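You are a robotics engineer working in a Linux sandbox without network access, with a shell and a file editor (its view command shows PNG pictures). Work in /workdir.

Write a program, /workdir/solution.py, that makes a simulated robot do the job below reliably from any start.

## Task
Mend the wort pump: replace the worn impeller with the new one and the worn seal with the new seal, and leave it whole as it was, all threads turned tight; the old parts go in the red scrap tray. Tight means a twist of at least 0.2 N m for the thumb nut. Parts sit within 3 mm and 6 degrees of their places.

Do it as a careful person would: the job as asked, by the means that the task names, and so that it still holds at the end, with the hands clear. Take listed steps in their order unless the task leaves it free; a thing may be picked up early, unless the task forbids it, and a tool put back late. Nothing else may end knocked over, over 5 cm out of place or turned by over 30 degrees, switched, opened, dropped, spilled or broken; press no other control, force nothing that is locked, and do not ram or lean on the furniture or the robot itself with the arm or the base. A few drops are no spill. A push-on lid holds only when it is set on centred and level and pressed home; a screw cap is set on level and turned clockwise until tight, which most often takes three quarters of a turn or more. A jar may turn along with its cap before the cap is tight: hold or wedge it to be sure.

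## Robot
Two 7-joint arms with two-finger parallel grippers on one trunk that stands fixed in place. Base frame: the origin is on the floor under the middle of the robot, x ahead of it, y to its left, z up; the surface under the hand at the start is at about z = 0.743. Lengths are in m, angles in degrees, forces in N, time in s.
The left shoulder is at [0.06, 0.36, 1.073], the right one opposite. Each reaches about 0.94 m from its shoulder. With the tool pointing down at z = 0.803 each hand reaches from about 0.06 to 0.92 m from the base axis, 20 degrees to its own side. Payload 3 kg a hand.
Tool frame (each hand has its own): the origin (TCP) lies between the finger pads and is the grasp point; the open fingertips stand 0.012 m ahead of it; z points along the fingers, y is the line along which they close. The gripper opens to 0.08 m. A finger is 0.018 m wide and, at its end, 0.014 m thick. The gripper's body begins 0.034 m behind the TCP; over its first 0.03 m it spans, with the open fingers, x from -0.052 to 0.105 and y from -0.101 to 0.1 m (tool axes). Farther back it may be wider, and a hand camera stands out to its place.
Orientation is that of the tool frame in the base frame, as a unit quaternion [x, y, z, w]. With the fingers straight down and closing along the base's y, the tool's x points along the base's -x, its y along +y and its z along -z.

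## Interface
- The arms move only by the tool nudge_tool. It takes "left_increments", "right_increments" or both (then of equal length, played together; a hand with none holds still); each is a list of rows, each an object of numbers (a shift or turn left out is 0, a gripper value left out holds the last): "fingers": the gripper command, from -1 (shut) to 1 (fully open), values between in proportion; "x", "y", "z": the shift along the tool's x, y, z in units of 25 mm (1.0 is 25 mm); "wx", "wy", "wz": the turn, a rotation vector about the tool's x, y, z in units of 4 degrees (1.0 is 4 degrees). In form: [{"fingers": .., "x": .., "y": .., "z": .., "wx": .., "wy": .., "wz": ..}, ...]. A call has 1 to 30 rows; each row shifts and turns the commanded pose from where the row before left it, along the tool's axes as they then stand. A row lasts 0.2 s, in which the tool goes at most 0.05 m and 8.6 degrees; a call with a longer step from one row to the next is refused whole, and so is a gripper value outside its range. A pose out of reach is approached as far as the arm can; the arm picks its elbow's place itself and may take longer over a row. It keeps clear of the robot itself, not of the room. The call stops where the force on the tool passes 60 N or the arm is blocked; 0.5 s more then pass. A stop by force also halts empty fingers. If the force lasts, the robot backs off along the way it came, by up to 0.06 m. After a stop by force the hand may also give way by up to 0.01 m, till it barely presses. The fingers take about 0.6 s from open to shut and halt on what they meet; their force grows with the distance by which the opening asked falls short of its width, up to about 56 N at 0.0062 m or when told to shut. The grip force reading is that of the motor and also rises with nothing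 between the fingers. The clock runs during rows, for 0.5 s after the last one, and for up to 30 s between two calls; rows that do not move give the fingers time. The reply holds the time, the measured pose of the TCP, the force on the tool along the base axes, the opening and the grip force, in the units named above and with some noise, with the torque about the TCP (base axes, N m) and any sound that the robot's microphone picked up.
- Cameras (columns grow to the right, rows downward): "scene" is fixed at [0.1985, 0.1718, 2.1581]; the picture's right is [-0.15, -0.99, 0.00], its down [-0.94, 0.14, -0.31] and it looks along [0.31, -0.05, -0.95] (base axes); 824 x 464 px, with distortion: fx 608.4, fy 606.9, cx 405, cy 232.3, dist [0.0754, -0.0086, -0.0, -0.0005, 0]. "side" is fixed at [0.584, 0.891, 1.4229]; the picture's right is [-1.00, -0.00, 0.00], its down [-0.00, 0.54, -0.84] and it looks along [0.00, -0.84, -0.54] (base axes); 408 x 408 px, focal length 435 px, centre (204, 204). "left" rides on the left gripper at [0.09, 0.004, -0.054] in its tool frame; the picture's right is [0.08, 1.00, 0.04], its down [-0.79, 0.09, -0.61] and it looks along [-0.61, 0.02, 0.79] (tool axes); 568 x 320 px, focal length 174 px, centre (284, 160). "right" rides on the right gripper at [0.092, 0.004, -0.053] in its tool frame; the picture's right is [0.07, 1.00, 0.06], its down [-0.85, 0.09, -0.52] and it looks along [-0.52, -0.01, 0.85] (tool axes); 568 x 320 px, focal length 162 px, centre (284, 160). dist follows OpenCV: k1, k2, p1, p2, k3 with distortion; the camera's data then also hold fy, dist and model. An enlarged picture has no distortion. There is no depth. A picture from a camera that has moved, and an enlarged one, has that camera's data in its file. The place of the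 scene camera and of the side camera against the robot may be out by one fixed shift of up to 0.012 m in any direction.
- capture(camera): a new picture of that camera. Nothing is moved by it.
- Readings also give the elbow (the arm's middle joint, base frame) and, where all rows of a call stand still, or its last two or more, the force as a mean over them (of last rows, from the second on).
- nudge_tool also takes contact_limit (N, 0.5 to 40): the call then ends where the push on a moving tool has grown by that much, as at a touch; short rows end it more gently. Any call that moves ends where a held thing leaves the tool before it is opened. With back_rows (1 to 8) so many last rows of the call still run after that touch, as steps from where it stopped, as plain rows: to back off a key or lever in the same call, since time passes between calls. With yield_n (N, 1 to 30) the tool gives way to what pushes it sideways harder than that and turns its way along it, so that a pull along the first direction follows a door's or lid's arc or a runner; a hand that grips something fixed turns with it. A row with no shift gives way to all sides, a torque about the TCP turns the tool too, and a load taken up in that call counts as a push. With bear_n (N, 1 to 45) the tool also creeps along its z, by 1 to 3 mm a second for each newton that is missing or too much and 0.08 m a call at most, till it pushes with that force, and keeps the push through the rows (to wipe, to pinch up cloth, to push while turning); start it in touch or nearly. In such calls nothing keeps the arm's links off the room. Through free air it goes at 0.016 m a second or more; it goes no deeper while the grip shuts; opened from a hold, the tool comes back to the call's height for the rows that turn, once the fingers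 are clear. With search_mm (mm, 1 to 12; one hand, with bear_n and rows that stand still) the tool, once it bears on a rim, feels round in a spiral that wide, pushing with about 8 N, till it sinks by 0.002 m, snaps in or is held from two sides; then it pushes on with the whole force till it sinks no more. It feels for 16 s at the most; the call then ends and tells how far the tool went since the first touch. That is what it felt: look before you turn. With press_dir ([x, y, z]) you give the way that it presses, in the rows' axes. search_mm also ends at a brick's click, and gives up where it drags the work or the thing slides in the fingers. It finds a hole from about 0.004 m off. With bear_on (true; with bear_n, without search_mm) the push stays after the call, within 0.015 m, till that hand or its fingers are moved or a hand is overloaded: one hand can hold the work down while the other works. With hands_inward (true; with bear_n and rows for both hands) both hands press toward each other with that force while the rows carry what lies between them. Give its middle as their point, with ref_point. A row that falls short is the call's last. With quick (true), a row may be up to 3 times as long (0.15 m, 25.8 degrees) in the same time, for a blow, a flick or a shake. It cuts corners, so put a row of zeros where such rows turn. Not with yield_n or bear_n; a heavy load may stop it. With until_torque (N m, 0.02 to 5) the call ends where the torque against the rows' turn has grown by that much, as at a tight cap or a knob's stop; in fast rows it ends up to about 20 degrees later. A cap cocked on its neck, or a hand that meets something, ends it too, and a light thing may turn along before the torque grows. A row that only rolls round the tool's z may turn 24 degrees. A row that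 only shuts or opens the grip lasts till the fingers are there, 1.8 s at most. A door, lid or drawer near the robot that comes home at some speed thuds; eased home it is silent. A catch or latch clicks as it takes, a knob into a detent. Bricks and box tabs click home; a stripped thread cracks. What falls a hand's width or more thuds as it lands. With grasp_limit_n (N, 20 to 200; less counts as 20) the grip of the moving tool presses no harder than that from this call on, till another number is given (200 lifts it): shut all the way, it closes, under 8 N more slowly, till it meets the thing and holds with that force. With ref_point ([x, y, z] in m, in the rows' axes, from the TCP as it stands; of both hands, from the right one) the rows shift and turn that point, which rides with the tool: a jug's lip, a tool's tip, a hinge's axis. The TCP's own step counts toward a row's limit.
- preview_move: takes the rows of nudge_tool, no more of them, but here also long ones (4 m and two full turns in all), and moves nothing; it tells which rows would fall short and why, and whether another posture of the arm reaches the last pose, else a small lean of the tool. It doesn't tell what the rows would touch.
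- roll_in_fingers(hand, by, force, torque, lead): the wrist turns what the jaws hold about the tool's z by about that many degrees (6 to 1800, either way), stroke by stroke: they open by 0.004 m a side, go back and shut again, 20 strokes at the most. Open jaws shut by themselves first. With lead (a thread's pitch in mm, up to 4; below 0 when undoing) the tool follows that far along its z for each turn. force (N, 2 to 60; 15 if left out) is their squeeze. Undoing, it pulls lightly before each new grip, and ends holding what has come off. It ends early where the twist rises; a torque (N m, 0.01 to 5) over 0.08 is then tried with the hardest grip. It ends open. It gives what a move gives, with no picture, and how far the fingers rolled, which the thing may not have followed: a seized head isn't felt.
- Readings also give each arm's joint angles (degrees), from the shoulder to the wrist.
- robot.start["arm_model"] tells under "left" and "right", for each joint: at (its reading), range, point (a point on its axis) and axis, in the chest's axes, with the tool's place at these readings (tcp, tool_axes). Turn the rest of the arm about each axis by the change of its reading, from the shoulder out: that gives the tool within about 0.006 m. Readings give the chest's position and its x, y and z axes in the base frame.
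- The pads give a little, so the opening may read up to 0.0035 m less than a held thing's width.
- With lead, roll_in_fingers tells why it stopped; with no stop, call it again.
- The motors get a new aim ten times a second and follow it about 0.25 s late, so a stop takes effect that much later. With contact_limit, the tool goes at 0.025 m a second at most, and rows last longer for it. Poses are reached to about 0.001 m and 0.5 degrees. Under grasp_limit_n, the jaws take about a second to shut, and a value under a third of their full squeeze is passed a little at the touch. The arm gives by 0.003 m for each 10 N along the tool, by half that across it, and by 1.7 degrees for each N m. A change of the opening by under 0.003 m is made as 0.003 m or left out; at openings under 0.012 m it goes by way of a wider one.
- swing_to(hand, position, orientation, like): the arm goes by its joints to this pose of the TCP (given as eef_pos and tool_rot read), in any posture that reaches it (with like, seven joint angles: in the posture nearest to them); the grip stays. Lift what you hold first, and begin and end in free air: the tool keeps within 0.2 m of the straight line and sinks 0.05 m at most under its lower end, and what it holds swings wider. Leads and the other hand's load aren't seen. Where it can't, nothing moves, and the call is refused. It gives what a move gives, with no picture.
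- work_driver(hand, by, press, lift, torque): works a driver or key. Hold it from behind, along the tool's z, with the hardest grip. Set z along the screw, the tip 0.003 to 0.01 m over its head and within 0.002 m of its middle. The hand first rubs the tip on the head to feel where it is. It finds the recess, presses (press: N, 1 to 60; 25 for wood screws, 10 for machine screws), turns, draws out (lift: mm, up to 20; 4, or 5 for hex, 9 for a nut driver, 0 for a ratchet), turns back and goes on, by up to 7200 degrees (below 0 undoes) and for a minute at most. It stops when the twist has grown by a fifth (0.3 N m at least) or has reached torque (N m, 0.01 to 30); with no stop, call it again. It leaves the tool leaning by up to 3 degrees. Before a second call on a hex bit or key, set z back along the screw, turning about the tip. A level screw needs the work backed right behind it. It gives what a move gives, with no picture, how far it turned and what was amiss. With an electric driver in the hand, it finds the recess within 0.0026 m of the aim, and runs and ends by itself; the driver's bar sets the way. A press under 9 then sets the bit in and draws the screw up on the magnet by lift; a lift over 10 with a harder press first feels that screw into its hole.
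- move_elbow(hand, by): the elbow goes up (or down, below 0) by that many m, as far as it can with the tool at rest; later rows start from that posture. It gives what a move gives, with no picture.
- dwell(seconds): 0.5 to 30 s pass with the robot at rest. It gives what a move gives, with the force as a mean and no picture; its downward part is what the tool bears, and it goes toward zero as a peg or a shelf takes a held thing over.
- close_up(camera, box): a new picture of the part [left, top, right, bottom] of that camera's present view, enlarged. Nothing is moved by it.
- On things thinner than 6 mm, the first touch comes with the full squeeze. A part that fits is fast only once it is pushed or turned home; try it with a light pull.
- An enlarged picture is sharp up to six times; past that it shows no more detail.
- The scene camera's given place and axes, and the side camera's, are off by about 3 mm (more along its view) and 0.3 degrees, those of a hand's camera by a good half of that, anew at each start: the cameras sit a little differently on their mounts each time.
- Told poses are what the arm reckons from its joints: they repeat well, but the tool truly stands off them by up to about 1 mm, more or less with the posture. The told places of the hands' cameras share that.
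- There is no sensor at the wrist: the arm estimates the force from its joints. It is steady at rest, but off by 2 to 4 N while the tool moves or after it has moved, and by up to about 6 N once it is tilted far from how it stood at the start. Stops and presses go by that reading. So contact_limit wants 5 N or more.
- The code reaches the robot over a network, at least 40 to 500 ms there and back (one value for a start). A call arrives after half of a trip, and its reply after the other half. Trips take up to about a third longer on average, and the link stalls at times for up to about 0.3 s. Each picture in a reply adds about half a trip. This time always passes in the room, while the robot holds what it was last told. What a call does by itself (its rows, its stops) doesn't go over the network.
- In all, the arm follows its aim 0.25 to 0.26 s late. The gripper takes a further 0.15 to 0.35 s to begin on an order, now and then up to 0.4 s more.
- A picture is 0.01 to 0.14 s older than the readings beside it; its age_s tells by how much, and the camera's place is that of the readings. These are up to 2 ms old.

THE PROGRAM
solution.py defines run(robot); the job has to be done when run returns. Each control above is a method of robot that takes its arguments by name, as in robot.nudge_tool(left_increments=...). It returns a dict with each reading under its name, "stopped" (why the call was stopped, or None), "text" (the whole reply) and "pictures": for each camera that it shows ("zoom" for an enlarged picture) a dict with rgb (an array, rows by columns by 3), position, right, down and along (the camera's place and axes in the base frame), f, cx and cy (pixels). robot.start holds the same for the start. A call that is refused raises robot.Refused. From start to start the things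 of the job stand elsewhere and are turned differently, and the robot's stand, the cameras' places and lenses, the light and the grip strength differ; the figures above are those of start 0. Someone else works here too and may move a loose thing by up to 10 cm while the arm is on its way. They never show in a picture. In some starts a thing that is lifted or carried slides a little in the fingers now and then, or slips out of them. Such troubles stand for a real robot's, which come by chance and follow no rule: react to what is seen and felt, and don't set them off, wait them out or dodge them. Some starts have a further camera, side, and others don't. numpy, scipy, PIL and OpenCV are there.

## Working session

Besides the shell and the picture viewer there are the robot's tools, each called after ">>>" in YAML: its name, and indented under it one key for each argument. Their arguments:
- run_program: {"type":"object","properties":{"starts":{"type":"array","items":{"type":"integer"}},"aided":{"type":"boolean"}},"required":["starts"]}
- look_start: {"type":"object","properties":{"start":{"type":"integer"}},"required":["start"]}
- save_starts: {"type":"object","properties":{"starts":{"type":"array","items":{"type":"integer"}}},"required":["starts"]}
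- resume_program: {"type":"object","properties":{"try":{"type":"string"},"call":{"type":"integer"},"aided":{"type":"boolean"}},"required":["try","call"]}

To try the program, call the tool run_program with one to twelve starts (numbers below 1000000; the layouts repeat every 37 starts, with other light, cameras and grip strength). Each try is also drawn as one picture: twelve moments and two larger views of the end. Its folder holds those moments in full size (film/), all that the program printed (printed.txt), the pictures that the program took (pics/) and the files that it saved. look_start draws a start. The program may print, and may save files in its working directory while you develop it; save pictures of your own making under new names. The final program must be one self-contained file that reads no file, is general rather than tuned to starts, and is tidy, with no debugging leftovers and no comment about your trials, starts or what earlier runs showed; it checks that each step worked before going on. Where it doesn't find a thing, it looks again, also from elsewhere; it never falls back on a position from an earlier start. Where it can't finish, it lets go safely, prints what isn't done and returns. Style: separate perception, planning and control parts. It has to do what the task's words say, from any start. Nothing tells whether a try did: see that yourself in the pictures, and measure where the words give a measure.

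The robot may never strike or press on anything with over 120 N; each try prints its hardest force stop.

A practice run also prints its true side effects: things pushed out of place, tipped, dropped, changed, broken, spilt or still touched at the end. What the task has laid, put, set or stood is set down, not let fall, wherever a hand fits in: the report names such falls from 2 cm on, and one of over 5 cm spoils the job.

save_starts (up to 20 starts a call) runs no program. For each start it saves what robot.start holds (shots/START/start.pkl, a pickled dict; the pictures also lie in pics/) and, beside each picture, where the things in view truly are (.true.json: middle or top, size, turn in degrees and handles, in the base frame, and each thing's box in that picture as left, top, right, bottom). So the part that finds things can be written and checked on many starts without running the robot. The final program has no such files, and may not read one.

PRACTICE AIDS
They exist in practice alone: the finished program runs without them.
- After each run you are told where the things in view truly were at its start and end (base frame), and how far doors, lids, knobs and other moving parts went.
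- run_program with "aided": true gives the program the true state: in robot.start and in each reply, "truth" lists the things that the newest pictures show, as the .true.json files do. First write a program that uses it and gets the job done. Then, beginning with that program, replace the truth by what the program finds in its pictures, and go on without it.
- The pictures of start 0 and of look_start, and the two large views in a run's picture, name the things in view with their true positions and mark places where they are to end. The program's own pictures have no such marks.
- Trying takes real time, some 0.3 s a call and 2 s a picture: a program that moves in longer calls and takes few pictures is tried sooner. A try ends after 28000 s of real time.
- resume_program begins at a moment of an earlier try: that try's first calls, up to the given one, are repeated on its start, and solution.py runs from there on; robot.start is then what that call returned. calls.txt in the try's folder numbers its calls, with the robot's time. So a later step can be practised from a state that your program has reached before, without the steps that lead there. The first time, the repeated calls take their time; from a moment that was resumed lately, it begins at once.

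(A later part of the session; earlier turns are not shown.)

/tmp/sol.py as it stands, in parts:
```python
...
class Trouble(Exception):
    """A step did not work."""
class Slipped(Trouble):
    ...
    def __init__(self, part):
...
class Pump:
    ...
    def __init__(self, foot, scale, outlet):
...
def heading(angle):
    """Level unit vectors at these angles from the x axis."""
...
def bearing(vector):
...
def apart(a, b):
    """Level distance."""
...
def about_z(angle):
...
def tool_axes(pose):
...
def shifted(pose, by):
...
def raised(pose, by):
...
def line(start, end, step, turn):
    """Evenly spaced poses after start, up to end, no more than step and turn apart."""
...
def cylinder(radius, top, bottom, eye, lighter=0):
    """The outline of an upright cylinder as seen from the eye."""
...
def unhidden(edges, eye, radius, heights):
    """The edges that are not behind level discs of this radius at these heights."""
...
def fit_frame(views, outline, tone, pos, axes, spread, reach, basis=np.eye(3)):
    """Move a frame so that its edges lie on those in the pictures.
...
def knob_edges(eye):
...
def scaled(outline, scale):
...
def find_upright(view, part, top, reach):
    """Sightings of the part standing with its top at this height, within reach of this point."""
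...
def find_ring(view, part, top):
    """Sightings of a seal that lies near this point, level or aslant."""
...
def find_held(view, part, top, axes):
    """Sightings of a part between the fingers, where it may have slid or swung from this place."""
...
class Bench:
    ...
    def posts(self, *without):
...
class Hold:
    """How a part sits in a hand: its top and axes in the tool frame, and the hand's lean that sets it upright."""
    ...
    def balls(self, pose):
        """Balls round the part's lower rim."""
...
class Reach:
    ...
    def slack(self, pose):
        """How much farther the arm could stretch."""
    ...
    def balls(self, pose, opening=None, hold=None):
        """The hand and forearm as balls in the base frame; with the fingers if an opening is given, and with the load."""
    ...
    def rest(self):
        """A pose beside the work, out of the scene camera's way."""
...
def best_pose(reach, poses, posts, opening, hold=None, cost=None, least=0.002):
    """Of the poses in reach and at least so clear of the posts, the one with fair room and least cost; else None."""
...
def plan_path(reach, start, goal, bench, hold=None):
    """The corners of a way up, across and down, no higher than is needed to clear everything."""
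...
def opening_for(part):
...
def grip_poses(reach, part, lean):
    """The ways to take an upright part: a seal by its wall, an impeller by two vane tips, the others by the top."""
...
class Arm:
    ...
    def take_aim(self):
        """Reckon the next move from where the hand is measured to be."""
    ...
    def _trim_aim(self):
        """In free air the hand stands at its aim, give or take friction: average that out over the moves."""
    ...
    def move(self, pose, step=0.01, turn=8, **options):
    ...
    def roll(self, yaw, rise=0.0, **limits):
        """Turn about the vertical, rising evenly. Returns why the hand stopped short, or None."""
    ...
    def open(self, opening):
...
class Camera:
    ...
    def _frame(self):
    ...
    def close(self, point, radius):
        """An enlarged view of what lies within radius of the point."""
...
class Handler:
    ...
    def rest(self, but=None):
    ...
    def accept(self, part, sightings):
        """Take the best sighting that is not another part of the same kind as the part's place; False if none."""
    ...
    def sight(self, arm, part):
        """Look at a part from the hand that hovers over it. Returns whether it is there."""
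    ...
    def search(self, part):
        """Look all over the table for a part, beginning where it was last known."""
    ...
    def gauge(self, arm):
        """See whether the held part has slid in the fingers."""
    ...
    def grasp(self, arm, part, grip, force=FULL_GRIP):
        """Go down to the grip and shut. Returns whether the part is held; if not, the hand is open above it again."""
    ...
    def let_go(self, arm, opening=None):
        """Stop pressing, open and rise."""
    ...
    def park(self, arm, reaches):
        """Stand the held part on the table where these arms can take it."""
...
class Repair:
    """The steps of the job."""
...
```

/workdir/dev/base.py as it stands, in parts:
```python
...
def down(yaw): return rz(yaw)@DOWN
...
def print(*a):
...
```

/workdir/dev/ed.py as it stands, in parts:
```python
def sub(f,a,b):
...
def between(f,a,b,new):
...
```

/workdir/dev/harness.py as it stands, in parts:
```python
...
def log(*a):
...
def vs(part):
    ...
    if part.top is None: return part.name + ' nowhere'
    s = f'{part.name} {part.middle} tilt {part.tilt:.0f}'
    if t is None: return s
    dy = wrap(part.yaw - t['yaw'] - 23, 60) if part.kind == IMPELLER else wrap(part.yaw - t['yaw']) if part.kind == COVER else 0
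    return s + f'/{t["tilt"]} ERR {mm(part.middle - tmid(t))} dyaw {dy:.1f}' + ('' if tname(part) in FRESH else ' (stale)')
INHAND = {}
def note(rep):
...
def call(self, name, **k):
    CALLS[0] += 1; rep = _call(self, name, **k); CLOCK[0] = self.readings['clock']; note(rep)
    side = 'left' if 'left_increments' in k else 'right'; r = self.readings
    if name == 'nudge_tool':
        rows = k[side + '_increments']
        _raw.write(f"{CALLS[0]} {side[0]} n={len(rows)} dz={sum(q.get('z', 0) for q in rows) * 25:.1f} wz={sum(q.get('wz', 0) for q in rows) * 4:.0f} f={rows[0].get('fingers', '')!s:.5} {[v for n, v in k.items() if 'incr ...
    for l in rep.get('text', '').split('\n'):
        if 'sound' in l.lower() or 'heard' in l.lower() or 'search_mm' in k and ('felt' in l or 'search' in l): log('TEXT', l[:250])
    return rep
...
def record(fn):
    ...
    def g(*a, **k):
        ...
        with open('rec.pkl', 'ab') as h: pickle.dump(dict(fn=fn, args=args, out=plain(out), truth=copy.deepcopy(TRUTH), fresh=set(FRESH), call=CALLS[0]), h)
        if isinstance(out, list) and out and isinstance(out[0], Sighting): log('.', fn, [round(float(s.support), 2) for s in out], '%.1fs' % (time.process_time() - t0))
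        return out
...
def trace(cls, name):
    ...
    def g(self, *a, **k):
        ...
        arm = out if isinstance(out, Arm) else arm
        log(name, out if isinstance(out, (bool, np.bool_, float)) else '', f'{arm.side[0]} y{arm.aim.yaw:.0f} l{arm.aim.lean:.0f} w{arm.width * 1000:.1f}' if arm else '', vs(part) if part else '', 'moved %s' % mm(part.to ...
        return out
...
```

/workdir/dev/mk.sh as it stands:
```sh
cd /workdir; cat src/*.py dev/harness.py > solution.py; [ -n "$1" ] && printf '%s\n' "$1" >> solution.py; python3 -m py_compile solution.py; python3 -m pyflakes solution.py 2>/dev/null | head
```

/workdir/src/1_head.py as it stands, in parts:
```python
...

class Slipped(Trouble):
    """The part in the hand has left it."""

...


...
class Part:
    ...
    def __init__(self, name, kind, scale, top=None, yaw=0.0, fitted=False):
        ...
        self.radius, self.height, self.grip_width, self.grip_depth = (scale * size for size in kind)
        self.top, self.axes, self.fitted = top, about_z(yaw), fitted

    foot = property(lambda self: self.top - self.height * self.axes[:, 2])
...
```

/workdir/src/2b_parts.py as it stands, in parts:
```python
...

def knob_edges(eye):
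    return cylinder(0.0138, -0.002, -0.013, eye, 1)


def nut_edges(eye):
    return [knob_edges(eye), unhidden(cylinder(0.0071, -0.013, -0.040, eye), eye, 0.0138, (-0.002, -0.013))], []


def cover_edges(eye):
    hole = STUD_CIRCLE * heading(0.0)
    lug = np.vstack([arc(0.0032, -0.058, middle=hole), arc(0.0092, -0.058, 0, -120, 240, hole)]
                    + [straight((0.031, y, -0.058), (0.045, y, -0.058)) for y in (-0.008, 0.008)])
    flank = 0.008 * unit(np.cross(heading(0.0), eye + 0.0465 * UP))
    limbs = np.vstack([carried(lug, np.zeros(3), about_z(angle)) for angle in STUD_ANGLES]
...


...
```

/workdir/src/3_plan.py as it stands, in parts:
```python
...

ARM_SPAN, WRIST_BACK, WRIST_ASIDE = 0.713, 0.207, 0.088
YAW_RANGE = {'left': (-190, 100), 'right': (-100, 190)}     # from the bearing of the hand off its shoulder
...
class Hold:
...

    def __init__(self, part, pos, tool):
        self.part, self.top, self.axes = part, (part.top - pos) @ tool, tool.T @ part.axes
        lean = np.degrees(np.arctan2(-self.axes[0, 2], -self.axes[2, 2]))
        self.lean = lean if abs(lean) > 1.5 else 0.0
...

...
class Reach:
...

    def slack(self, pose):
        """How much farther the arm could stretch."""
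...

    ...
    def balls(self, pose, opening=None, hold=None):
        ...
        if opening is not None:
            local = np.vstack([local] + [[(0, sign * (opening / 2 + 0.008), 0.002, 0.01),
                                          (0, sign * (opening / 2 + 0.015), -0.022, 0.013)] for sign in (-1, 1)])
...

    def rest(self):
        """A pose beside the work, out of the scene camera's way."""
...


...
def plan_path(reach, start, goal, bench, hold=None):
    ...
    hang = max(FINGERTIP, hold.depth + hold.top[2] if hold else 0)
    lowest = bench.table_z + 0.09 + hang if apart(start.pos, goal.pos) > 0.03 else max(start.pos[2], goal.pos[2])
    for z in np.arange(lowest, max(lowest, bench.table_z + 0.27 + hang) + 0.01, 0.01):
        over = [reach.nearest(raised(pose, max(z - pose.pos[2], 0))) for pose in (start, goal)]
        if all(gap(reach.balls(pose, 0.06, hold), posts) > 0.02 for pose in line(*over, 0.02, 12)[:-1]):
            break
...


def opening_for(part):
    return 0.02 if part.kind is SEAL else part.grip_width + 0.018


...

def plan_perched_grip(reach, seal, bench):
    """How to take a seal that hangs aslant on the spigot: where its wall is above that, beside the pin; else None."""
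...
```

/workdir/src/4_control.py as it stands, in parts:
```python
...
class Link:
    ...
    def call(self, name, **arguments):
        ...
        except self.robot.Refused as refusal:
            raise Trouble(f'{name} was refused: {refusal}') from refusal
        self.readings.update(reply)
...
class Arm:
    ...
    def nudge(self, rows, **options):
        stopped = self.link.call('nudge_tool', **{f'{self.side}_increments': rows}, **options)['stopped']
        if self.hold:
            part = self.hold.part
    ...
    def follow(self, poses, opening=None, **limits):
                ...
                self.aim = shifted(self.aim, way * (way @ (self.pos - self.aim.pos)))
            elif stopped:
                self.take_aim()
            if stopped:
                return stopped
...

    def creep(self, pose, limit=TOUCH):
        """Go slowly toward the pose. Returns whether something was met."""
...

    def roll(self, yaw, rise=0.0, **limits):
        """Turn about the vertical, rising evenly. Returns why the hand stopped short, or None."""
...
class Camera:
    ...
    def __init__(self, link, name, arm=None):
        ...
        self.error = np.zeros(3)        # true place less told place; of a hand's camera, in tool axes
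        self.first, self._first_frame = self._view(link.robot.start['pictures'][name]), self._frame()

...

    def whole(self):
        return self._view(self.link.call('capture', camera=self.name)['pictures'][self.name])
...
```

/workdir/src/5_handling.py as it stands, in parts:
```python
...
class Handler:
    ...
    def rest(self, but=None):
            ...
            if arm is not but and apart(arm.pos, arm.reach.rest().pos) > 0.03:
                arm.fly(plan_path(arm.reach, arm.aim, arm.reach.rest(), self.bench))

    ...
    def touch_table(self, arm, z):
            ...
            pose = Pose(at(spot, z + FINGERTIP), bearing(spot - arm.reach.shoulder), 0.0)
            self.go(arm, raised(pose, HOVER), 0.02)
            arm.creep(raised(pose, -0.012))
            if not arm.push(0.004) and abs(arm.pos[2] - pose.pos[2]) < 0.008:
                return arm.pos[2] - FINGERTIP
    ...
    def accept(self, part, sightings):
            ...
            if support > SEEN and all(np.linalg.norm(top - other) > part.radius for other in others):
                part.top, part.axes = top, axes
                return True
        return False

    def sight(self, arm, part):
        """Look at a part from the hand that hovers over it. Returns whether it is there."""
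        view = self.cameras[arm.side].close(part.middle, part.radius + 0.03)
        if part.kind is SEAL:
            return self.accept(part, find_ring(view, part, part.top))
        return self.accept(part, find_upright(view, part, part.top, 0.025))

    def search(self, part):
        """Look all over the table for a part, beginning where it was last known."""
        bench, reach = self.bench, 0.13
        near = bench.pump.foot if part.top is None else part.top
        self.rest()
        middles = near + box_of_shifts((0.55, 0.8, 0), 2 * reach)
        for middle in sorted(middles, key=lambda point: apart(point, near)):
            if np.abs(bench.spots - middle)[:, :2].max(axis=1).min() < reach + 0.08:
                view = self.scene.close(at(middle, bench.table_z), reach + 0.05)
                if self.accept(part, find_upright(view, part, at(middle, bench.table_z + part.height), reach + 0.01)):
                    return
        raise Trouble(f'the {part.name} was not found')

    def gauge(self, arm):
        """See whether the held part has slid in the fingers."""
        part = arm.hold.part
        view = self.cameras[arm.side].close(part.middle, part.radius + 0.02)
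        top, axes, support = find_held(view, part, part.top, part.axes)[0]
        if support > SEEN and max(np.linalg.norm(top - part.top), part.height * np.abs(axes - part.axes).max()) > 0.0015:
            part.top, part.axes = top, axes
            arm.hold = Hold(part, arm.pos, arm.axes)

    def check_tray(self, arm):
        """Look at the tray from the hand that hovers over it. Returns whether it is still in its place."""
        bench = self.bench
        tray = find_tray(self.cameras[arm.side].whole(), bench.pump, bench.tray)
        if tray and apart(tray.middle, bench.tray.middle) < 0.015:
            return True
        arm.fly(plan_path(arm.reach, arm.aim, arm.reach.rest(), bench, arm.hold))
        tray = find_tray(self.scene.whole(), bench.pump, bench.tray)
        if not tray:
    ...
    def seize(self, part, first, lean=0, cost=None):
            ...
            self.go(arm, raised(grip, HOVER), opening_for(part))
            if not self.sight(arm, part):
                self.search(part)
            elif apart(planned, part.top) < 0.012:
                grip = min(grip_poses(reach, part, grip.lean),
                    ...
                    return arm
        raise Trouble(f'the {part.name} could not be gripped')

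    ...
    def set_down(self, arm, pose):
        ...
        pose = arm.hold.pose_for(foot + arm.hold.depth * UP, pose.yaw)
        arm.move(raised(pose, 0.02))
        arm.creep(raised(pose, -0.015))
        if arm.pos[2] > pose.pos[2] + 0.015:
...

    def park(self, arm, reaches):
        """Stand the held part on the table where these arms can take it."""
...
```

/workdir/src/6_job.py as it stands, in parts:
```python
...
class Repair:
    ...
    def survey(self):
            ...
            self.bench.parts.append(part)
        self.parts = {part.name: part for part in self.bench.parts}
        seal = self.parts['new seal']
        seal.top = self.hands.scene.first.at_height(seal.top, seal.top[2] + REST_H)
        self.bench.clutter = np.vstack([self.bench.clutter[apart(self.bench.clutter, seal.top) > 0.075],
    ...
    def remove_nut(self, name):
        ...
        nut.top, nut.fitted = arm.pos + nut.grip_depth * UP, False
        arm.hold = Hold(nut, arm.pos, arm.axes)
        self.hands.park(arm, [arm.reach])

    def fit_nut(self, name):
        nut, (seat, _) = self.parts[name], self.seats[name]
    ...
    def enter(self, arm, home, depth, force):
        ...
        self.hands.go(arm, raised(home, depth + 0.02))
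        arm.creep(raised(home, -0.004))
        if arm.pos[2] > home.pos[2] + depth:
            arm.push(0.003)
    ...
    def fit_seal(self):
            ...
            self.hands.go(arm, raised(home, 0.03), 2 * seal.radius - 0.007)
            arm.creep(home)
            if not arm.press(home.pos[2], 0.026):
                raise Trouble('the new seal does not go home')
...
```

>>> resume_program:
  try: "034_start1"
  call: 25

```text
start 1: the program ran to its end; ended at 112 s after 20 calls; force stops 0; side effects: none; picture: runs/037_start1/film.png
truly, at the start (base frame, m): new impeller middle [0.561, 0.274, 0.758], turned -103.0 degrees; new seal middle [0.65, 0.441, 0.758], turned 137.0 degrees; pump cover middle [0.638, 0.159, 0.898], turned -92.0 degrees; thumb nut middle [0.681, 0.143, 0.894], turned -92.0 degrees; thumb nut middle [0.64, 0.212, 0.894], turned -92.0 degrees; thumb nut middle [0.594, 0.146, 0.894], turned -92.0 degrees; scrap tray top [0.618, -0.066, 0.742], turned -91.0 degrees; seal rest middle [0.649, 0.444, 0.747], turned -133.0 degrees
truly, at the end (base frame, m): new impeller middle [0.561, 0.274, 0.758], turned -103.0 degrees; new seal middle [0.65, 0.441, 0.758], turned 137.0 degrees; pump cover middle [0.638, 0.159, 0.898], turned -92.0 degrees; thumb nut middle [0.681, 0.143, 0.894], turned -92.0 degrees; thumb nut middle [0.64, 0.212, 0.894], turned -92.0 degrees; thumb nut middle [0.594, 0.146, 0.894], turned -92.0 degrees; scrap tray top [0.618, -0.066, 0.742], turned -91.0 degrees; leaflet middle [0.898, 0.101, 0.875], turned -84.0 degrees; seal rest middle [0.649, 0.444, 0.747], turned -133.0 degrees; red scrap tray middle [0.618, -0.066, 0.754], turned -91.0 degrees
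start [25.3, 20.4, -11.4, 115.9, 5.4, 44.5, -189.1] [0.2351, 0.295, 1.3411] 47.4 []
up [24.9, 13.4, -11.2, 113.6, 3.3, 53.0, -187.8] [0.205, 0.31, 1.3618] 48.4 []
roll [57.2, 18.7, -45.9, 113.0, 16.2, 54.7, 88.8] [0.1938, 0.2608, 1.3541] 51.6 []
roll [23.8, 13.4, -10.0, 113.6, 2.6, 53.0, -187.7] [0.205, 0.3121, 1.3618] 54.8 []
roll [57.7, 18.8, -46.4, 113.0, 16.6, 54.8, 88.9] [0.194, 0.2602, 1.354] 58.0 []
roll [24.4, 13.4, -10.7, 113.5, 3.1, 53.2, -187.9] [0.205, 0.311, 1.361] 61.2 []
roll [57.5, 18.6, -46.2, 113.1, 16.3, 54.5, 88.7] [0.193, 0.2611, 1.3539] 64.6 []
roll [24.9, 13.4, -11.2, 113.6, 3.1, 52.9, -188.2] [0.2052, 0.3111, 1.362] 67.8 []
slow [56.6, 18.5, -45.2, 113.0, 15.9, 54.6, 88.2] [0.194, 0.2631, 1.354] 74.4 []
slow [23.8, 13.5, -10.0, 113.5, 3.0, 53.2, -187.9] [0.2049, 0.312, 1.3611] 81.0 []
slow [56.2, 18.5, -44.8, 112.9, 15.7, 54.8, 88.2] [0.1951, 0.263, 1.3541] 87.7 []
slow [23.3, 13.3, -9.4, 113.6, 2.6, 53.0, -187.6] [0.205, 0.312, 1.3621] 94.3 []
mid [29.8, 13.8, -16.4, 113.4, 4.6, 53.3, -144.4] [0.2041, 0.304, 1.3611] 95.3 []
short [51.2, 16.9, -39.3, 113.2, 12.9, 54.1, 47.1] [0.1972, 0.2738, 1.3572] 97.7 []
short [27.7, 13.8, -14.0, 113.2, 3.8, 53.5, -144.9] [0.205, 0.307, 1.361] 100.1 []
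short [49.5, 16.7, -37.4, 113.0, 12.3, 54.3, 47.5] [0.1982, 0.2761, 1.3571] 102.5 []
short [29.2, 13.8, -15.7, 113.5, 4.4, 53.1, -145.2] [0.2039, 0.3051, 1.3611] 104.8 []
short [50.5, 16.9, -38.6, 113.0, 12.9, 54.4, 46.9] [0.197, 0.274, 1.3571] 107.4 []
short [27.7, 13.7, -14.1, 113.5, 4.0, 53.2, -144.7] [0.2042, 0.3069, 1.3611] 109.9 []
elbow [27.7, 13.7, -14.1, 113.5, 4.0, 53.2, -144.5] [0.2042, 0.3069, 1.3611] 110.8 ['left hand out of reach, approached as far as the arm can: row 1']
swing [16.1, 13.4, -1.9, 113.5, 0.4, 53.1, -142.0] [0.208, 0.32, 1.3609] 112.0 []
```

>>> resume_program:
  try: "034_start1"
  call: 91

```text
start 1: the program ran to its end; ended at 232 s after 20 calls; force stops 0; side effects: none; picture: runs/038_start1/film.png
truly, at the start (base frame, m): new impeller middle [0.561, 0.274, 0.758], turned -103.0 degrees; new seal middle [0.65, 0.441, 0.758], turned 137.0 degrees; pump cover middle [0.638, 0.159, 0.898], turned -92.0 degrees; thumb nut middle [0.681, 0.143, 0.894], turned -92.0 degrees; thumb nut middle [0.64, 0.212, 0.894], turned -92.0 degrees; thumb nut middle [0.594, 0.146, 0.894], turned -92.0 degrees; scrap tray top [0.618, -0.066, 0.742], turned -91.0 degrees; seal rest middle [0.649, 0.444, 0.747], turned -133.0 degrees
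truly, at the end (base frame, m): new impeller middle [0.561, 0.274, 0.758], turned -103.0 degrees; new seal middle [0.65, 0.441, 0.758], turned 137.0 degrees; pump cover middle [0.638, 0.159, 0.898], turned -92.0 degrees; thumb nut middle [0.681, 0.143, 0.894], turned -92.0 degrees; thumb nut middle [0.457, 0.098, 0.757], turned -2.0 degrees; thumb nut middle [0.594, 0.146, 0.894], turned -92.0 degrees; worn seal middle [0.638, 0.164, 0.865], turned -92.0 degrees; scrap tray top [0.618, -0.066, 0.742], turned -91.0 degrees; leaflet middle [0.898, 0.101, 0.875], turned -84.0 degrees; red scrap tray middle [0.618, -0.066, 0.754], turned -91.0 degrees; seal rest middle [0.649, 0.444, 0.747], turned -133.0 degrees
start [143.5, -62.4, -105.5, 97.3, -63.4, 73.1, -152.0] [0.3411, 0.469, 1.2001] 164.2 []
up [141.9, -58.1, -99.8, 94.9, -58.6, 79.0, -154.0] [0.327, 0.466, 1.2278] 165.2 []
roll [163.0, -29.9, -137.3, 98.0, -22.7, 61.0, 113.5] [0.2768, 0.3678, 1.3171] 168.4 []
roll [141.2, -64.4, -94.7, 94.2, -64.7, 83.8, -152.2] [0.336, 0.4761, 1.2028] 171.6 []
roll [157.4, -33.3, -129.8, 97.5, -28.3, 62.9, 116.7] [0.285, 0.3852, 1.308] 174.8 []
roll [141.1, -64.5, -94.7, 94.4, -64.9, 83.6, -152.3] [0.336, 0.477, 1.203] 177.9 []
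roll [157.1, -33.4, -129.4, 97.6, -28.5, 62.9, 116.8] [0.285, 0.3861, 1.3079] 181.1 []
roll [141.3, -64.6, -94.6, 94.1, -65.0, 84.1, -152.1] [0.337, 0.4758, 1.202] 184.3 []
slow [156.0, -34.2, -127.9, 97.4, -29.7, 63.3, 116.6] [0.287, 0.3899, 1.3061] 190.9 []
slow [141.1, -64.5, -94.6, 94.5, -65.0, 83.6, -152.0] [0.3361, 0.477, 1.2031] 197.5 []
slow [156.0, -34.2, -127.8, 97.3, -29.9, 63.5, 116.8] [0.2871, 0.3899, 1.3059] 204.1 []
slow [141.3, -64.7, -94.5, 94.3, -65.3, 84.1, -151.9] [0.336, 0.4759, 1.2021] 210.7 []
mid [141.8, -60.2, -98.2, 94.5, -60.6, 80.7, -109.2] [0.3298, 0.4689, 1.2197] 211.7 []
short [151.9, -37.8, -121.7, 96.9, -35.1, 65.6, 76.9] [0.294, 0.4059, 1.2959] 214.1 []
short [141.6, -60.9, -97.5, 94.7, -61.5, 81.0, -109.8] [0.331, 0.4711, 1.2171] 216.5 []
short [151.4, -38.3, -121.0, 96.9, -35.7, 65.7, 76.9] [0.295, 0.408, 1.295] 218.8 []
short [141.6, -61.3, -97.2, 94.4, -61.8, 81.7, -109.4] [0.332, 0.471, 1.2161] 221.2 []
short [151.0, -38.5, -120.5, 97.1, -36.1, 65.6, 77.1] [0.295, 0.409, 1.2941] 223.6 []
short [141.5, -61.4, -97.1, 94.6, -61.9, 81.3, -109.6] [0.3321, 0.4719, 1.2149] 226.0 []
elbow [158.6, -32.3, -131.5, 97.8, -26.9, 62.1, -125.7] [0.2832, 0.3809, 1.3112] 227.7 []
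swing [18.5, 23.1, 0.9, 98.9, -0.3, 57.8, -141.9] [0.249, 0.295, 1.3309] 232.4 []
```

```bash
cd /workdir && python3 - <<'E'
import numpy as np
a,b=0.327,0.393
def ik(d,z):
    r,h=d-0.088,z+0.207-1.073; L=np.hypot(r,h); base=np.arctan2(h,r)
    return np.array([base+np.arccos((a*a+L*L-b*b)/(2*a*L)),base-np.arccos((b*b+L*L-a*a)/(2*b*L))])
fk=lambda q:np.array([a*np.cos(q[0])+b*np.cos(q[1])+0.088,a*np.sin(q[0])+b*np.sin(q[1])-0.207+1.073])
for A,B in (((0.42,0.88),(0.62,1.0)),((0.42,1.0),(0.78,1.0)),((0.33,1.123),(0.62,0.86)),((0.33,1.123),(0.78,0.86)),((0.6,0.86),(0.79,0.86)),((0.62,1.02),(0.79,0.86)),((0.62,1.02),(0.62,0.86)),((0.42,1.02),(0.42,0.86))):
    qa,qb=ik(*A),ik(*B); print(A,B,[((fk(qa+(qb-qa)*t)-(np.array(A)+(np.array(B)-A)*t))*1000).round() for t in (.25,.5,.75)])
E
python3 - <<'E'
exec(open('/workdir/dev/off.py').read())
ims=[];Ls=[]
for r in recs('034*',['find_held']):
    v,part,top,axes=r['args']
    if part.kind is NUT and len(ims)<8: ims+=[show(v,part,r['out'][0],400),show(v,part,Sighting(top,axes,0),400)]; Ls+=[r['id']+' fit','expected']
sheet(ims,4,400,Ls)
E
```

```text
(0.42, 0.88) (0.62, 1.0) [array([ 8., -3.]), array([11., -4.]), array([ 9., -3.])]
(0.42, 1.0) (0.78, 1.0) [array([28., 35.]), array([42., 44.]), array([35., 31.])]
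(0.33, 1.123) (0.62, 0.86) [array([13., 41.]), array([24., 53.]), array([22., 38.])]
(0.33, 1.123) (0.78, 0.86) [array([23., 84.]), array([ 47., 108.]), array([47., 74.])]
(0.6, 0.86) (0.79, 0.86) [array([18.,  2.]), array([24.,  3.]), array([19.,  2.])]
(0.62, 1.02) (0.79, 0.86) [array([16., 13.]), array([22., 16.]), array([17., 11.])]
(0.62, 1.02) (0.62, 0.86) [array([ 5., -0.]), array([ 6., -1.]), array([ 5., -1.])]
(0.42, 1.02) (0.42, 0.86) [array([ 7., -1.]), array([10., -2.]), array([ 7., -2.])]
```

View /workdir/view/a.png

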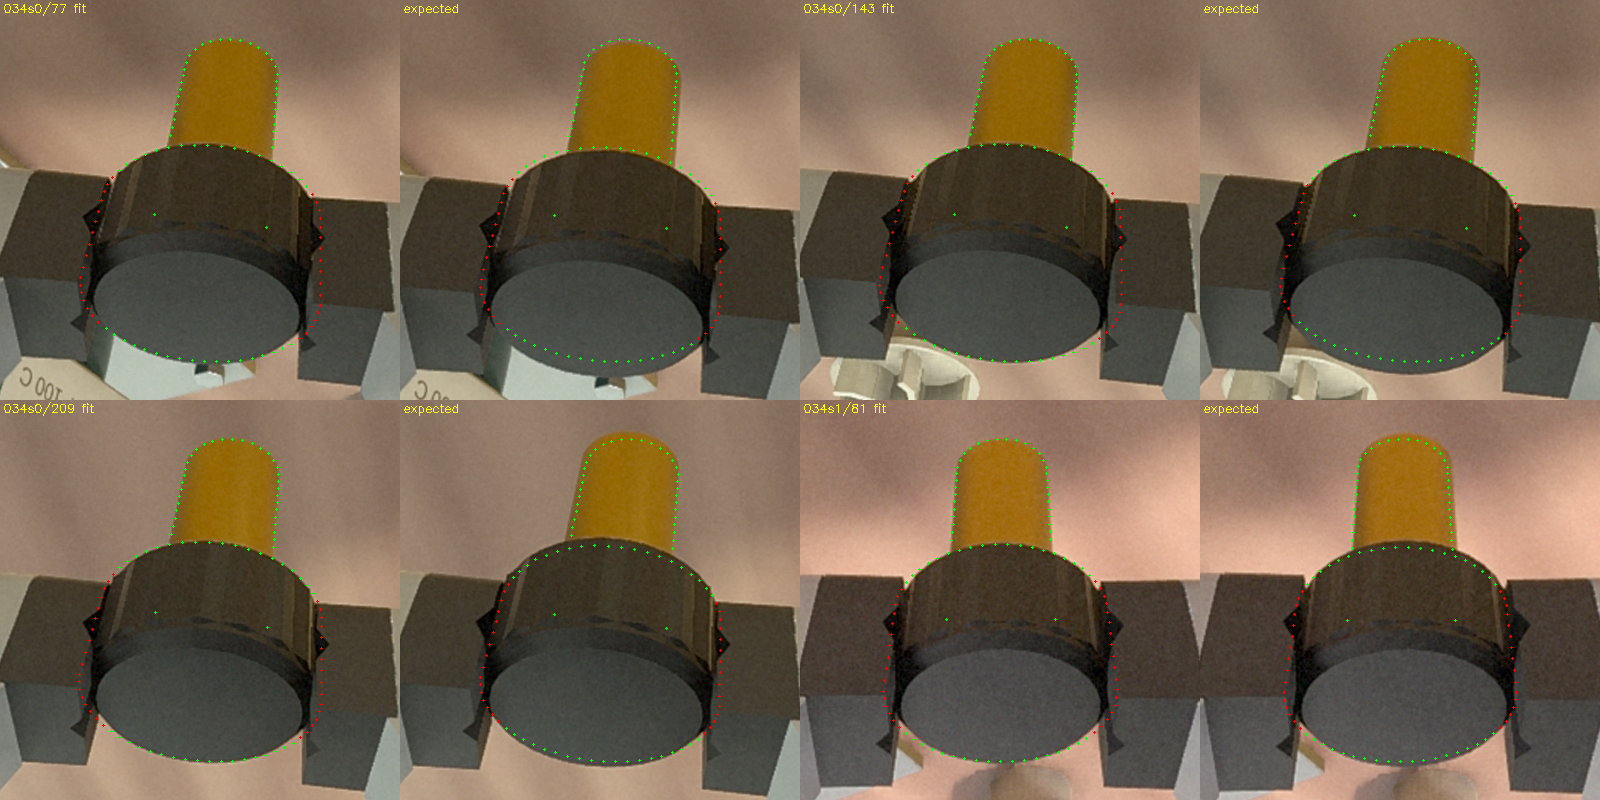

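```bash
cd /workdir && sed -n 30,50p dev/dims.py | cut -c1-220; cat > dev/t10.py <<'E'
exec(open('/workdir/dev/dims.py').read())
cases=[]
for r in recs('034*',['find_held','find_upright'],lambda r:r['name'].startswith('nut')):
    v,part=r['args'][:2]
    if r['fn']=='find_held': cases.append(([v],r['args'][2],np.eye(3),part.scale))
    else:
        e,t=serr(r,part,r['out'][0]); cases.append(([v],at(t['centre'],r['args'][2][2]),np.eye(3),part.scale))
def model(c,eye):
    rt,rk,zt,zb,rs,zs=c
    knob=cylinder(rk,zt,zb,eye,1)
    if eye[2]<np.hypot(*eye[:2]): knob=np.vstack([knob[knob[:,0,2]<zt-1e-6],arc(rt,0,1,bearing(eye)+110,140)])
    return np.vstack([knob,unhidden(cylinder(rs,-0.018,zs,eye),eye,0.0138,(-0.002,-0.013))])
import sys
def res(c):
    out=[]
    for (views,pos,axes,k),m in zip(cases,M):
        pass
for c in ([0.0122,0.0138,-0.002,-0.013,0.0075,-0.041],[0.0125,0.0138,-0.002,-0.013,0.0075,-0.041],[0.0122,0.0136,-0.002,-0.0135,0.0075,-0.0412],[0.0122,0.0138,-0.002,-0.014,0.0075,-0.0412]):
    print(c); A=[];B=[]
    for views,pos,axes,k in cases:
        v=views[0]; tool=v.hand[1]; held=np.linalg.norm(v.hand[0]-pos)<0.02
        p,R,s=fit_frame(views,scaled(lambda eye:model(c,eye),k),RED,pos,axes,(0.003,0.0003,0.003,0,5,0) if held else (0.003,0.003,0,0,0,0),0.002,tool)
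        (A if held else B).append([*((p-pos)@tool*1000),np.degrees(R[:,2]@tool[:,0]),s])
    print(np.mean(A,0).round(2),np.std(A,0).round(2)); print(np.mean(B,0).round(2),np.std(B,0).round(2))
print(np.round(A,1)); print(np.round(B,1))
E
python3 dev/t10.py
```

```text
                eye=(v.place-p)@R/k; e=carried(sc(model(c,eye),k),p,R); px,n,w,d=match_edges(v,e,tone,(0.002 if it<2 else 0.001)/v.pixel_size(p))
                f=lambda P:((v.pixels(P)-px)*n).sum(1)*v.pixel_size(p)/0.0003; r0=f(e[:,0]); w=np.sqrt(w/(1+(r0/(3 if it<2 else 1.2))**2))
                J=[]
                for i in range(len(c)):
                    for h in (1e-7,-1e-7):
                        e2=carried(sc(model(c+h*np.eye(len(c))[i],eye),k),p,R)
                        if len(e2)==len(e): break
                    J.append((f(e2[:,0])-r0)/h)
                K=[(f(e[:,0]+1e-6*a)-r0)/1e-6 for a in np.eye(3)]+[(f(e[:,0]+1e-6*np.cross(a,e[:,0]-p))-r0)/1e-6 for a in np.eye(3)]
                A.append(np.array(J).T*w[:,None]);B.append(np.array(K).T*w[:,None]);r.append(r0*w)
            A=np.vstack(A+[np.zeros((6,len(c)))]);B=np.vstack(B+[np.diag(0.3/sp)]);r=np.concatenate(r+[0.3*np.r_[p-pos,Rotation.from_matrix(R@axes.T).as_rotvec()]/sp])
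            Q=np.linalg.qr(B)[0]; A=A-Q@(Q.T@A); H+=A.T@A; g-=A.T@r
        c=c+np.linalg.solve(H,g); print((c*1000).round(2),'support %.2f'%np.mean([o[2] for o in out]))
    print('sigma',(np.sqrt(np.diag(np.linalg.inv(H)))*1000).round(2))
    D=np.array([o[0]-cs[1] for o,cs in zip(out,cases)])*1000; print('pos mean',D.mean(0).round(2),'sd',D.std(0).round(2),'min support %.2f'%min(o[2] for o in out))
    ims=[]
    for (views,pos,axes,k),(p,R,sup) in list(zip(cases,out))[::max(1,len(cases)//show)][:show]:
        v=views[0]; P=carried(sc(model(c,(v.place-p)@R/k),k),p,R)[:,0]; ims.append(crop(v,P))
    return c,ims,out

def old(f):
[0.0122, 0.0138, -0.002, -0.013, 0.0075, -0.041]
[ 0.74  0.12 -0.24  1.86  0.98] [0.74 0.21 0.97 0.36 0.05]
[-0.33  0.35  0.    0.15  0.92] [1.4  0.54 0.   0.59 0.12]
[0.0125, 0.0138, -0.002, -0.013, 0.0075, -0.041]
[0.38 0.1  0.09 1.74 0.98] [0.79 0.22 1.02 0.38 0.05]
[-0.33  0.35  0.    0.15  0.92] [1.4  0.54 0.   0.59 0.12]
[0.0122, 0.0136, -0.002, -0.0135, 0.0075, -0.0412]
[ 0.25  0.1  -0.07  1.55  0.98] [0.74 0.22 0.97 0.35 0.05]
[-0.48  0.36 -0.    0.15  0.84] [1.35 0.54 0.   0.59 0.14]
[0.0122, 0.0138, -0.002, -0.014, 0.0075, -0.0412]
[-0.89  0.08  0.25  0.19  0.98] [0.76 0.23 1.   0.35 0.05]
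[-0.68  0.35  0.    0.15  0.93] [1.46 0.54 0.   0.59 0.07]
[[-2.3  0.1  0.4  0.1  0.9]
 [-1.6  0.   0.3 -0.1  1. ]
 [-0.9 -0.4  1.   0.2  1. ]
 [-1.5  0.4  1.3 -0.2  1. ]
 [-1.3  0.3  1.8  0.   1. ]
 [-0.9  0.2  0.5  0.3  1. ]
 [ 0.5  0.2 -0.9  1.1  0.8]
 [ 0.2  0.1  0.5  0.6  1. ]
 [-0.5 -0.3  0.6  0.   1. ]
 [-0.9  0.3 -1.8  0.   1. ]
 [-0.5 -0.  -0.9  0.   1. ]]
[[-0.2  1.  -0.  -0.2  0.9]
 [ 0.2  1.1  0.   0.1  1. ]
 [-0.4  0.7  0.   0.1  1. ]
 [-0.4 -0.4 -0.  -0.1  1. ]
 [ 0.1  0.9  0.   0.2  1. ]
 [ 1.2  0.4  0.   1.8  1. ]
 [ 0.8  0.3  0.  -0.5  0.9]
 [-1.6 -0.2  0.  -0.   0.8]
 [-3.6  0.1 -0.  -0.   0.8]
 [-2.9 -0.4  0.   0.1  0.9]]
```

```bash
cd /workdir && cat >> dev/off.py <<'E'
def state(run,call=None):
    fs=sorted(glob.glob(f'/workdir/runs/{run}/state_*.pkl'),key=lambda f:int(f.split('_')[-1][:-4])); f=fs[-1] if call is None else f'/workdir/runs/{run}/state_{call}.pkl'
    class Un(pickle.Unpickler):
        def persistent_load(self,i): return None if i=='link' else globals()[i[2:]] if i[0]=='g' else np.zeros(eval(i[2:]),np.float32)
    o=Repair.__new__(Repair); o.__dict__.update(Un(open(f,'rb')).load()); return o
E
python3 - <<'E'
exec(open('/workdir/dev/off.py').read())
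R=state('034_start0'); p=R.parts['worn impeller']; reach=R.hands.arms['left'].reach; posts=R.bench.posts(p)
for pose in grip_poses(reach,p,0):
    b=reach.balls(pose,opening_for(p)); g=[gap(b,q[None]) for q in posts]; i=np.argmin(g); j=np.argmin([gap(x[None],posts) for x in b]); print(pose.yaw,reach.slack(pose),g[i],i,posts[i],j,b[j])
print(p.top,p.kind==IMPELLER,[ (q.name,q.top) for q in R.bench.parts])
E
```

```text
-179.0694707830723 0.15054068079904226 0.0008544992840474001 3 [0.6792 0.2227 0.9111 0.003 ] 23 [0.6794 0.2088 0.9044 0.01  ]
-119.06947078307229 0.15054068079904226 0.0014352666500845272 4 [0.7293 0.1468 0.9111 0.003 ] 25 [0.7151 0.1493 0.9044 0.01  ]
-59.06947078307229 0.15054068079904226 0.0014352666500845757 5 [0.6316 0.1452 0.9111 0.003 ] 23 [0.6457 0.1482 0.9044 0.01  ]
0.9305292169277095 0.15054068079904226 0.0008544992840474001 3 [0.6792 0.2227 0.9111 0.003 ] 25 [0.6794 0.2088 0.9044 0.01  ]
60.93052921692771 0.15054068079904226 0.0014352666500845306 4 [0.7293 0.1468 0.9111 0.003 ] 23 [0.7151 0.1493 0.9044 0.01  ]
[0.6801 0.1688 0.908 ] True [('nut 1', array([0.501 , 0.0673, 0.7867])), ('nut 2', array([0.4718, 0.1728, 0.7867])), ('nut 3', array([0.6503, 0.3981, 0.7867])), ('cover', array([0.486 , 0.4557, 0.8132])), ('worn impeller', array([0.6801, 0.1688, 0.908 ])), ('worn seal', array([0.6801, 0.1688, 0.8894])), ('new impeller', array([0.5722, 0.3035, 0.7889])), ('new seal', array([0.7937, 0.3543, 0.7647]))]
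```

```bash
cd /workdir && python3 - <<'E'
exec(open('dev/ed.py').read())
between(P,"def knob_edges(eye):","def cover_edges",'''def knob_edges(eye):
    """Seen from low down, the far edge is that of the knob's smaller top face."""
    edges = cylinder(0.0138, -0.002, -0.0137, eye, 1)
    if eye[2] > np.hypot(*eye[:2]):
        return edges
    return np.vstack([edges[edges[:, 0, 2] < -0.0021], arc(0.0122, 0, 1, bearing(eye) + 110, 140)])


def nut_edges(eye):
    return [knob_edges(eye), unhidden(cylinder(0.0075, -0.018, -0.0412, eye), eye, 0.0138, (-0.002, -0.0137))], []


''')
sub(L,"ARM_SPAN, WRIST_BACK, WRIST_ASIDE = 0.713, 0.207, 0.088","UPPER_ARM, FOREARM, ARM_SPAN, WRIST_BACK, WRIST_ASIDE = 0.327, 0.393, 0.713, 0.207, 0.088")
between(L,"            local = np.vstack([local] + [[(0, sign","    def rest(self)",'''            finger = np.array([(-0.003, 0.0075, 0.004, 0.008), (0.003, 0.0075, 0.004, 0.008), (0, 0.008, -0.006, 0.009),
                               (0, 0.016, -0.022, 0.012)]) + [0, opening / 2, 0, 0]
            local = np.vstack([local, finger, finger * [1, -1, 1, 1]])
        elbow, wrist = self._elbow_and_wrist(*self._arm_angles(pose))
        bulge = wrist + 0.075 * heading(bearing(wrist - self.shoulder) + 90)
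        balls = [np.column_stack([pose.pos + local[:, :3] @ tool_axes(pose).T, local[:, 3]]),
                 [(*point, 0.06) for point in (bulge, *np.linspace(wrist, elbow - 0.06 * UP, 5))]]
        return np.vstack(balls + ([hold.balls(pose)] if hold else []))

    def sweep(self, start, end):
        """The poses that the hand passes while the joints turn evenly from one pose to the other."""
        poses = line(start, end, 0.02, 12)
        angles = np.linspace(self._arm_angles(start), self._arm_angles(end), len(poses) + 1)[1:]
        return [shifted(pose, self._elbow_and_wrist(*between)[1] - self.wrist(pose)) for pose, between in zip(poses, angles)]

''')
sub(L,'''    def slack(self, pose):''','''    def _arm_angles(self, pose):
        """With the elbow up: the arm's bearing and the slopes of upper arm and forearm."""
        offset = self.wrist(pose) - self.shoulder
        length = min(np.linalg.norm(offset), ARM_SPAN)
        slope = np.arctan2(offset[2], np.hypot(*offset[:2]))
        bends = [np.arccos((near ** 2 + length ** 2 - far ** 2) / (2 * near * length))
                 for near, far in ((UPPER_ARM, FOREARM), (FOREARM, UPPER_ARM))]
        return bearing(offset), slope + bends[0], slope - bends[1]

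    def _elbow_and_wrist(self, turn, *slopes):
        limbs = [length * (np.cos(slope) * heading(turn) + np.sin(slope) * UP)
                 for length, slope in zip((UPPER_ARM, FOREARM), slopes)]
        return self.shoulder + np.cumsum(limbs, axis=0)

    def posture(self, pose):
        """Joint angles near those that reach the pose with the elbow up and the upper arm not twisted."""
        turn, upper, fore = self._arm_angles(pose)
        upper, fore, mirror = np.degrees(upper), np.degrees(fore), np.sign(self.shoulder[1])
        return [-mirror * turn, 75 - upper, 0, upper - fore + 27, 0, fore + 78, mirror * (pose.yaw - turn)]

    def slack(self, pose):''')
sub(L,"for pose in line(*over, 0.02, 12)[:-1]):","for pose in [over[0]] + reach.sweep(*over)):")
sub(L,'''    lowest = bench.table_z + 0.09 + hang if apart(start.pos, goal.pos) > 0.03 else max(start.pos[2], goal.pos[2])
''','''    lowest = bench.table_z + 0.09 + hang if apart(start.pos, goal.pos) > 0.03 else max(start.pos[2], goal.pos[2])
    if apart(start.pos, goal.pos) < 0.005 and abs(start.yaw - goal.yaw) < 5:
        return [raised(pose, lowest - pose.pos[2]) for pose in (start, goal)] + [goal]
''')
sub(L,"return 0.02 if part.kind is SEAL else part.grip_width + 0.018","return part.grip_width + (0.018 if part.kind in (NUT, COVER) else 0.015)")
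sub(L,'''    def __init__(self, part, pos, tool):
        self.part, self.top, self.axes = part, (part.top - pos) @ tool, tool.T @ part.axes
''','''    def __init__(self, part, pos, tool, seen=None):
        self.part, self.top, self.axes = part, (part.top - pos) @ tool, tool.T @ part.axes
        self.seen = seen        # the top and axes as the hand's camera sees them
''')
sub(C,'''        stopped = self.link.call('nudge_tool', **{f'{self.side}_increments': rows}, **options)['stopped']
        if self.hold:''','''        return self._call('nudge_tool', **{f'{self.side}_increments': rows}, **options)

    def _call(self, name, **arguments):
        """Returns why the hand stopped short, or None."""
        reply = self.link.call(name, **arguments)
        stopped = reply['stopped'] or ('out of reach' if 'out of reach' in reply['text'] else None)
        if self.hold:''')
between(C,"    def creep(self","    def roll(",'''    def travel(self, up, over, goal, opening=None):
        """Fly up, across and down. Long ways go by the joints, since rows alone let the upper arm twist by and by."""
        if apart(up.pos, over.pos) < 0.12:
            return self.fly([up, over, goal], opening)
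        self.fly([up], opening)
        try:
            stopped = self._call('swing_to', hand=self.side, position=over.pos.tolist(),
                                 orientation=Rotation.from_matrix(tool_axes(over)).as_quat().tolist(),
                                 like=[float(angle) for angle in self.reach.posture(over)])
        except Refusal:
            return self.fly(self.reach.sweep(up, over) + [goal])
        self.take_aim()
        if stopped:
            raise Trouble(f'the {self.side} hand was stopped on its way: {stopped}')
        return self.fly([over, goal])

    def creep(self, pose, step=0.004):
        """Go slowly toward the pose. Returns whether something was met."""
        return bool(self.move(pose, step, contact_limit=TOUCH))

    def touch(self, pose):
        """Creep at a pace fit to meet something hard."""
        return self.creep(pose, 0.0018)

''')
sub(C,"raise Trouble(f'{name} was refused","raise Refusal(f'{name} was refused")
sub(H,'''class Slipped(Trouble):''','''class Refusal(Trouble):
    """The robot refused a call."""


class Slipped(Trouble):''')
sub(C,'''        if stopped:
            raise Trouble(f'the {self.side} hand was stopped on its way: {stopped}')
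        self._trim_aim()''','''        if stopped and np.linalg.norm(self.pos - corners[-1].pos) > 0.005:
            raise Trouble(f'the {self.side} hand was stopped on its way: {stopped}')
        self._trim_aim()''')
s=open('/workdir/'+J).read().replace("arm.fly(plan_path(","arm.travel(*plan_path("); open('/workdir/'+J,'w').write(s)
sub(J,'''            self.go(arm, raised(pose, HOVER), 0.02)
            arm.creep(raised(pose, -0.012))''','''            self.go(arm, raised(pose, HOVER), 0.02)
            if not arm.creep(raised(pose, 0.008)):
                arm.touch(raised(pose, -0.012))''')
between(J,"    def sight(self","    def search(",'''    def sight(self, arm, part):
        """Look at a part from the hand that hovers over it. Returns whether it is there."""
        view = self.cameras[arm.side].close(part.middle, part.radius + 0.03)
        if part.kind is SEAL:
            return self.accept(part, find_ring(view, part, part.top))
        return self.accept(part, find_upright(view, part, part.top, 0.025))

    def confirm(self, arm, part, learn=False):
        """Sight a part; where its place was known by touch and it is seen near there, that place stands.

        With learn, the difference is put down to the camera.
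        """
        top, axes, felt = part.top, part.axes, part.felt
        if not self.sight(arm, part):
            return False
        if felt and apart(top, part.top) < (0.005 if learn else 0.002):
            if learn:
                self.cameras[arm.side].learn(top - part.top)
            part.top, part.felt = top, True
            if part.kind is NUT or np.abs(axes - part.axes).max() < 0.025:
                part.axes = axes
        return True

''')
sub(J,"                part.top, part.axes = top, axes\n                return True","                part.top, part.axes, part.felt = top, axes, False\n                return True")
between(J,"    def gauge(self","    def check_tray",'''    def gauge(self, arm):
        """See how the held part sits, and follow what it has slid in the fingers since the last look."""
        part, before = arm.hold.part, arm.hold.seen
        view = self.cameras[arm.side].close(part.middle, part.radius + 0.02)
        top, axes, support = find_held(view, part, part.top, part.axes)[0]
        if support < SEEN:
            return
        if part.kind is SEAL:
            part.top, part.axes = top, axes
        elif before:
            shift, swing = top - arm.pos - arm.axes @ before[0], axes @ (arm.axes @ before[1]).T
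            if max(np.linalg.norm(shift), part.height * np.linalg.norm(swing[:2, 2])) < 0.0008:
                return
            part.top, part.axes = part.top + shift, swing @ part.axes
        arm.hold = Hold(part, arm.pos, arm.axes, ((top - arm.pos) @ arm.axes, arm.axes.T @ axes))

''')
sub(J,'''            arm.hold = Hold(part, arm.pos, arm.axes)
            return True''','''            arm.hold = Hold(part, arm.pos, arm.axes)
            self.gauge(arm)
            return True''')
between(J,"            if not self.sight(arm, part):\n                self.search(part)\n            elif","        raise Trouble(f'the {part.name} could not be gripped')",'''            if not self.confirm(arm, part):
                self.search(part)
            elif apart(planned, part.top) < 0.012:
                grip = amend_grip(reach, part, self.bench, grip)
                if grip and self.grasp(arm, part, grip):
                    return arm
''')
sub(L,"def plan_perched_grip(",'''def amend_grip(reach, part, bench, grip):
    """The grip most like the planned one, now that the part has been seen from near; else None."""
    return best_pose(reach, grip_poses(reach, part, grip.lean), bench.posts(part), opening_for(part), least=0,
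                     cost=lambda pose: abs(pose.yaw - grip.yaw) / 20 + apart(pose.pos, grip.pos) / 0.01)


def plan_perched_grip(''')
between(J,"        arm.move(raised(pose, 0.02))\n        arm.creep(raised(pose, -0.015))","    def park(",'''        arm.move(raised(pose, 0.03))
        if arm.creep(raised(pose, 0.012)):
            raise Trouble(f'something is in the way of the {part.name}')
        arm.touch(raised(pose, -0.015))
        self.let_go(arm)
        part.top, part.axes, part.felt = at(part.foot, foot[2] + part.height), about_z(part.yaw), part.kind is not SEAL
        if not self.confirm(arm, part, learn=True):
            self.search(part)

''')
sub(H,"        self.top, self.axes, self.fitted = top, about_z(yaw), fitted\n","""        self.top, self.axes = top, about_z(yaw)
        self.fitted = fitted        # whether it is in the pump
        self.felt = fitted          # whether its place is known better than one picture can tell
""")
sub(C,"    def whole(self):",'''    def learn(self, miss):
        """Take into the mean error that a thing was truly this far from where it was seen."""
        self._lessons += 1
        self.error = self.error + miss @ self._frame()[1] / self._lessons

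    def whole(self):''')
sub(C,"        self.first, self._first_frame =","        self._lessons = 0\n        self.first, self._first_frame =")
sub(K,"        arm.hold = Hold(nut, arm.pos, arm.axes)\n","        arm.hold = Hold(nut, arm.pos, arm.axes)\n        arm.move(raised(arm.aim, 0.025))\n        self.hands.gauge(arm)\n")
sub(K,"        arm.creep(raised(home, -0.004))\n","        arm.touch(raised(home, -0.004))\n")
sub(K,"            arm.creep(home)\n","            arm.touch(home)\n")
sub(K,"        self.parts = {part.name: part for part in self.bench.parts}\n","        self.parts = {part.name: part for part in self.bench.parts}\n        self.parts['worn impeller'].axes = about_z(pump.outlet + 30)\n")
sub('dev/harness.py',"w={r[side + '_width']} {(rep['stopped'] or '')[:60]}","w={r[side + '_width']} q={np.round(r[side + '_joint angles'])[[0, 1, 2, 6]].astype(int)} {(rep['stopped'] or '')[29:90]}")
sub('dev/harness.py',"if 'sound' in l.lower() or","if 'out of reach' in l or 'passed its limit' in l or 'sound' in l.lower() or")
sub('dev/harness.py',"    CALLS[0] += 1; rep = _call(self, name, **k); CLOCK","    CALLS[0] += 1\n    try: rep = _call(self, name, **k)\n    except Refusal as e: log('REFUSED', e, str(k)[:200]); raise\n    CLOCK")
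sub('dev/harness.py',"if isinstance(out, list) and out and isinstance(out[0], Sighting): log('.', fn, [round(float(s.support), 2) for s in out], '%.1fs' % (time.process_time() - t0))","if isinstance(out, list) and out and isinstance(out[0], Sighting): SUP[:] = ['sup %.2f' % out[0].support]")
sub('dev/harness.py',"INHAND = {}","INHAND = {}; SUP = ['']")
sub('dev/harness.py',"'moved %s' % mm(part.top - before) if name in ('sight', 'gauge') and before is not None else '')","'mv %s' % mm(part.top - before) if name in ('sight', 'gauge') and before is not None else '', SUP[0] if name in ('sight', 'gauge', 'search') else '')")
sub('dev/harness.py',"s = f'{part.name} {part.middle} tilt","s = f'{part.name} {part.middle.round(3)} tilt")
sub('dev/harness.py',"""ERR {mm(part.middle - tmid(t))} dyaw {dy:.1f}' + (""","""ERR {mm(part.middle - tmid(t))}' + (f' dy {dy:.1f}' if dy else '') + (""")
E
cat > dev/lg.sh <<'E'
# lg.sh RUNGLOB [from-pattern] [grep]
for r in /workdir/runs/$1; do echo "-- ${r##*/}"; sed -n "/${2:-.}/,\$p" $r/log.txt | grep -E "${3:-.}" | sed 's/  */ /g; s/\[ /[/g; s/ \]/]/g; s/ mv \[0. 0. 0.\]//' | cut -c1-${W:-160}; done
E
sh dev/mk.sh
```

```text
(no output)
```

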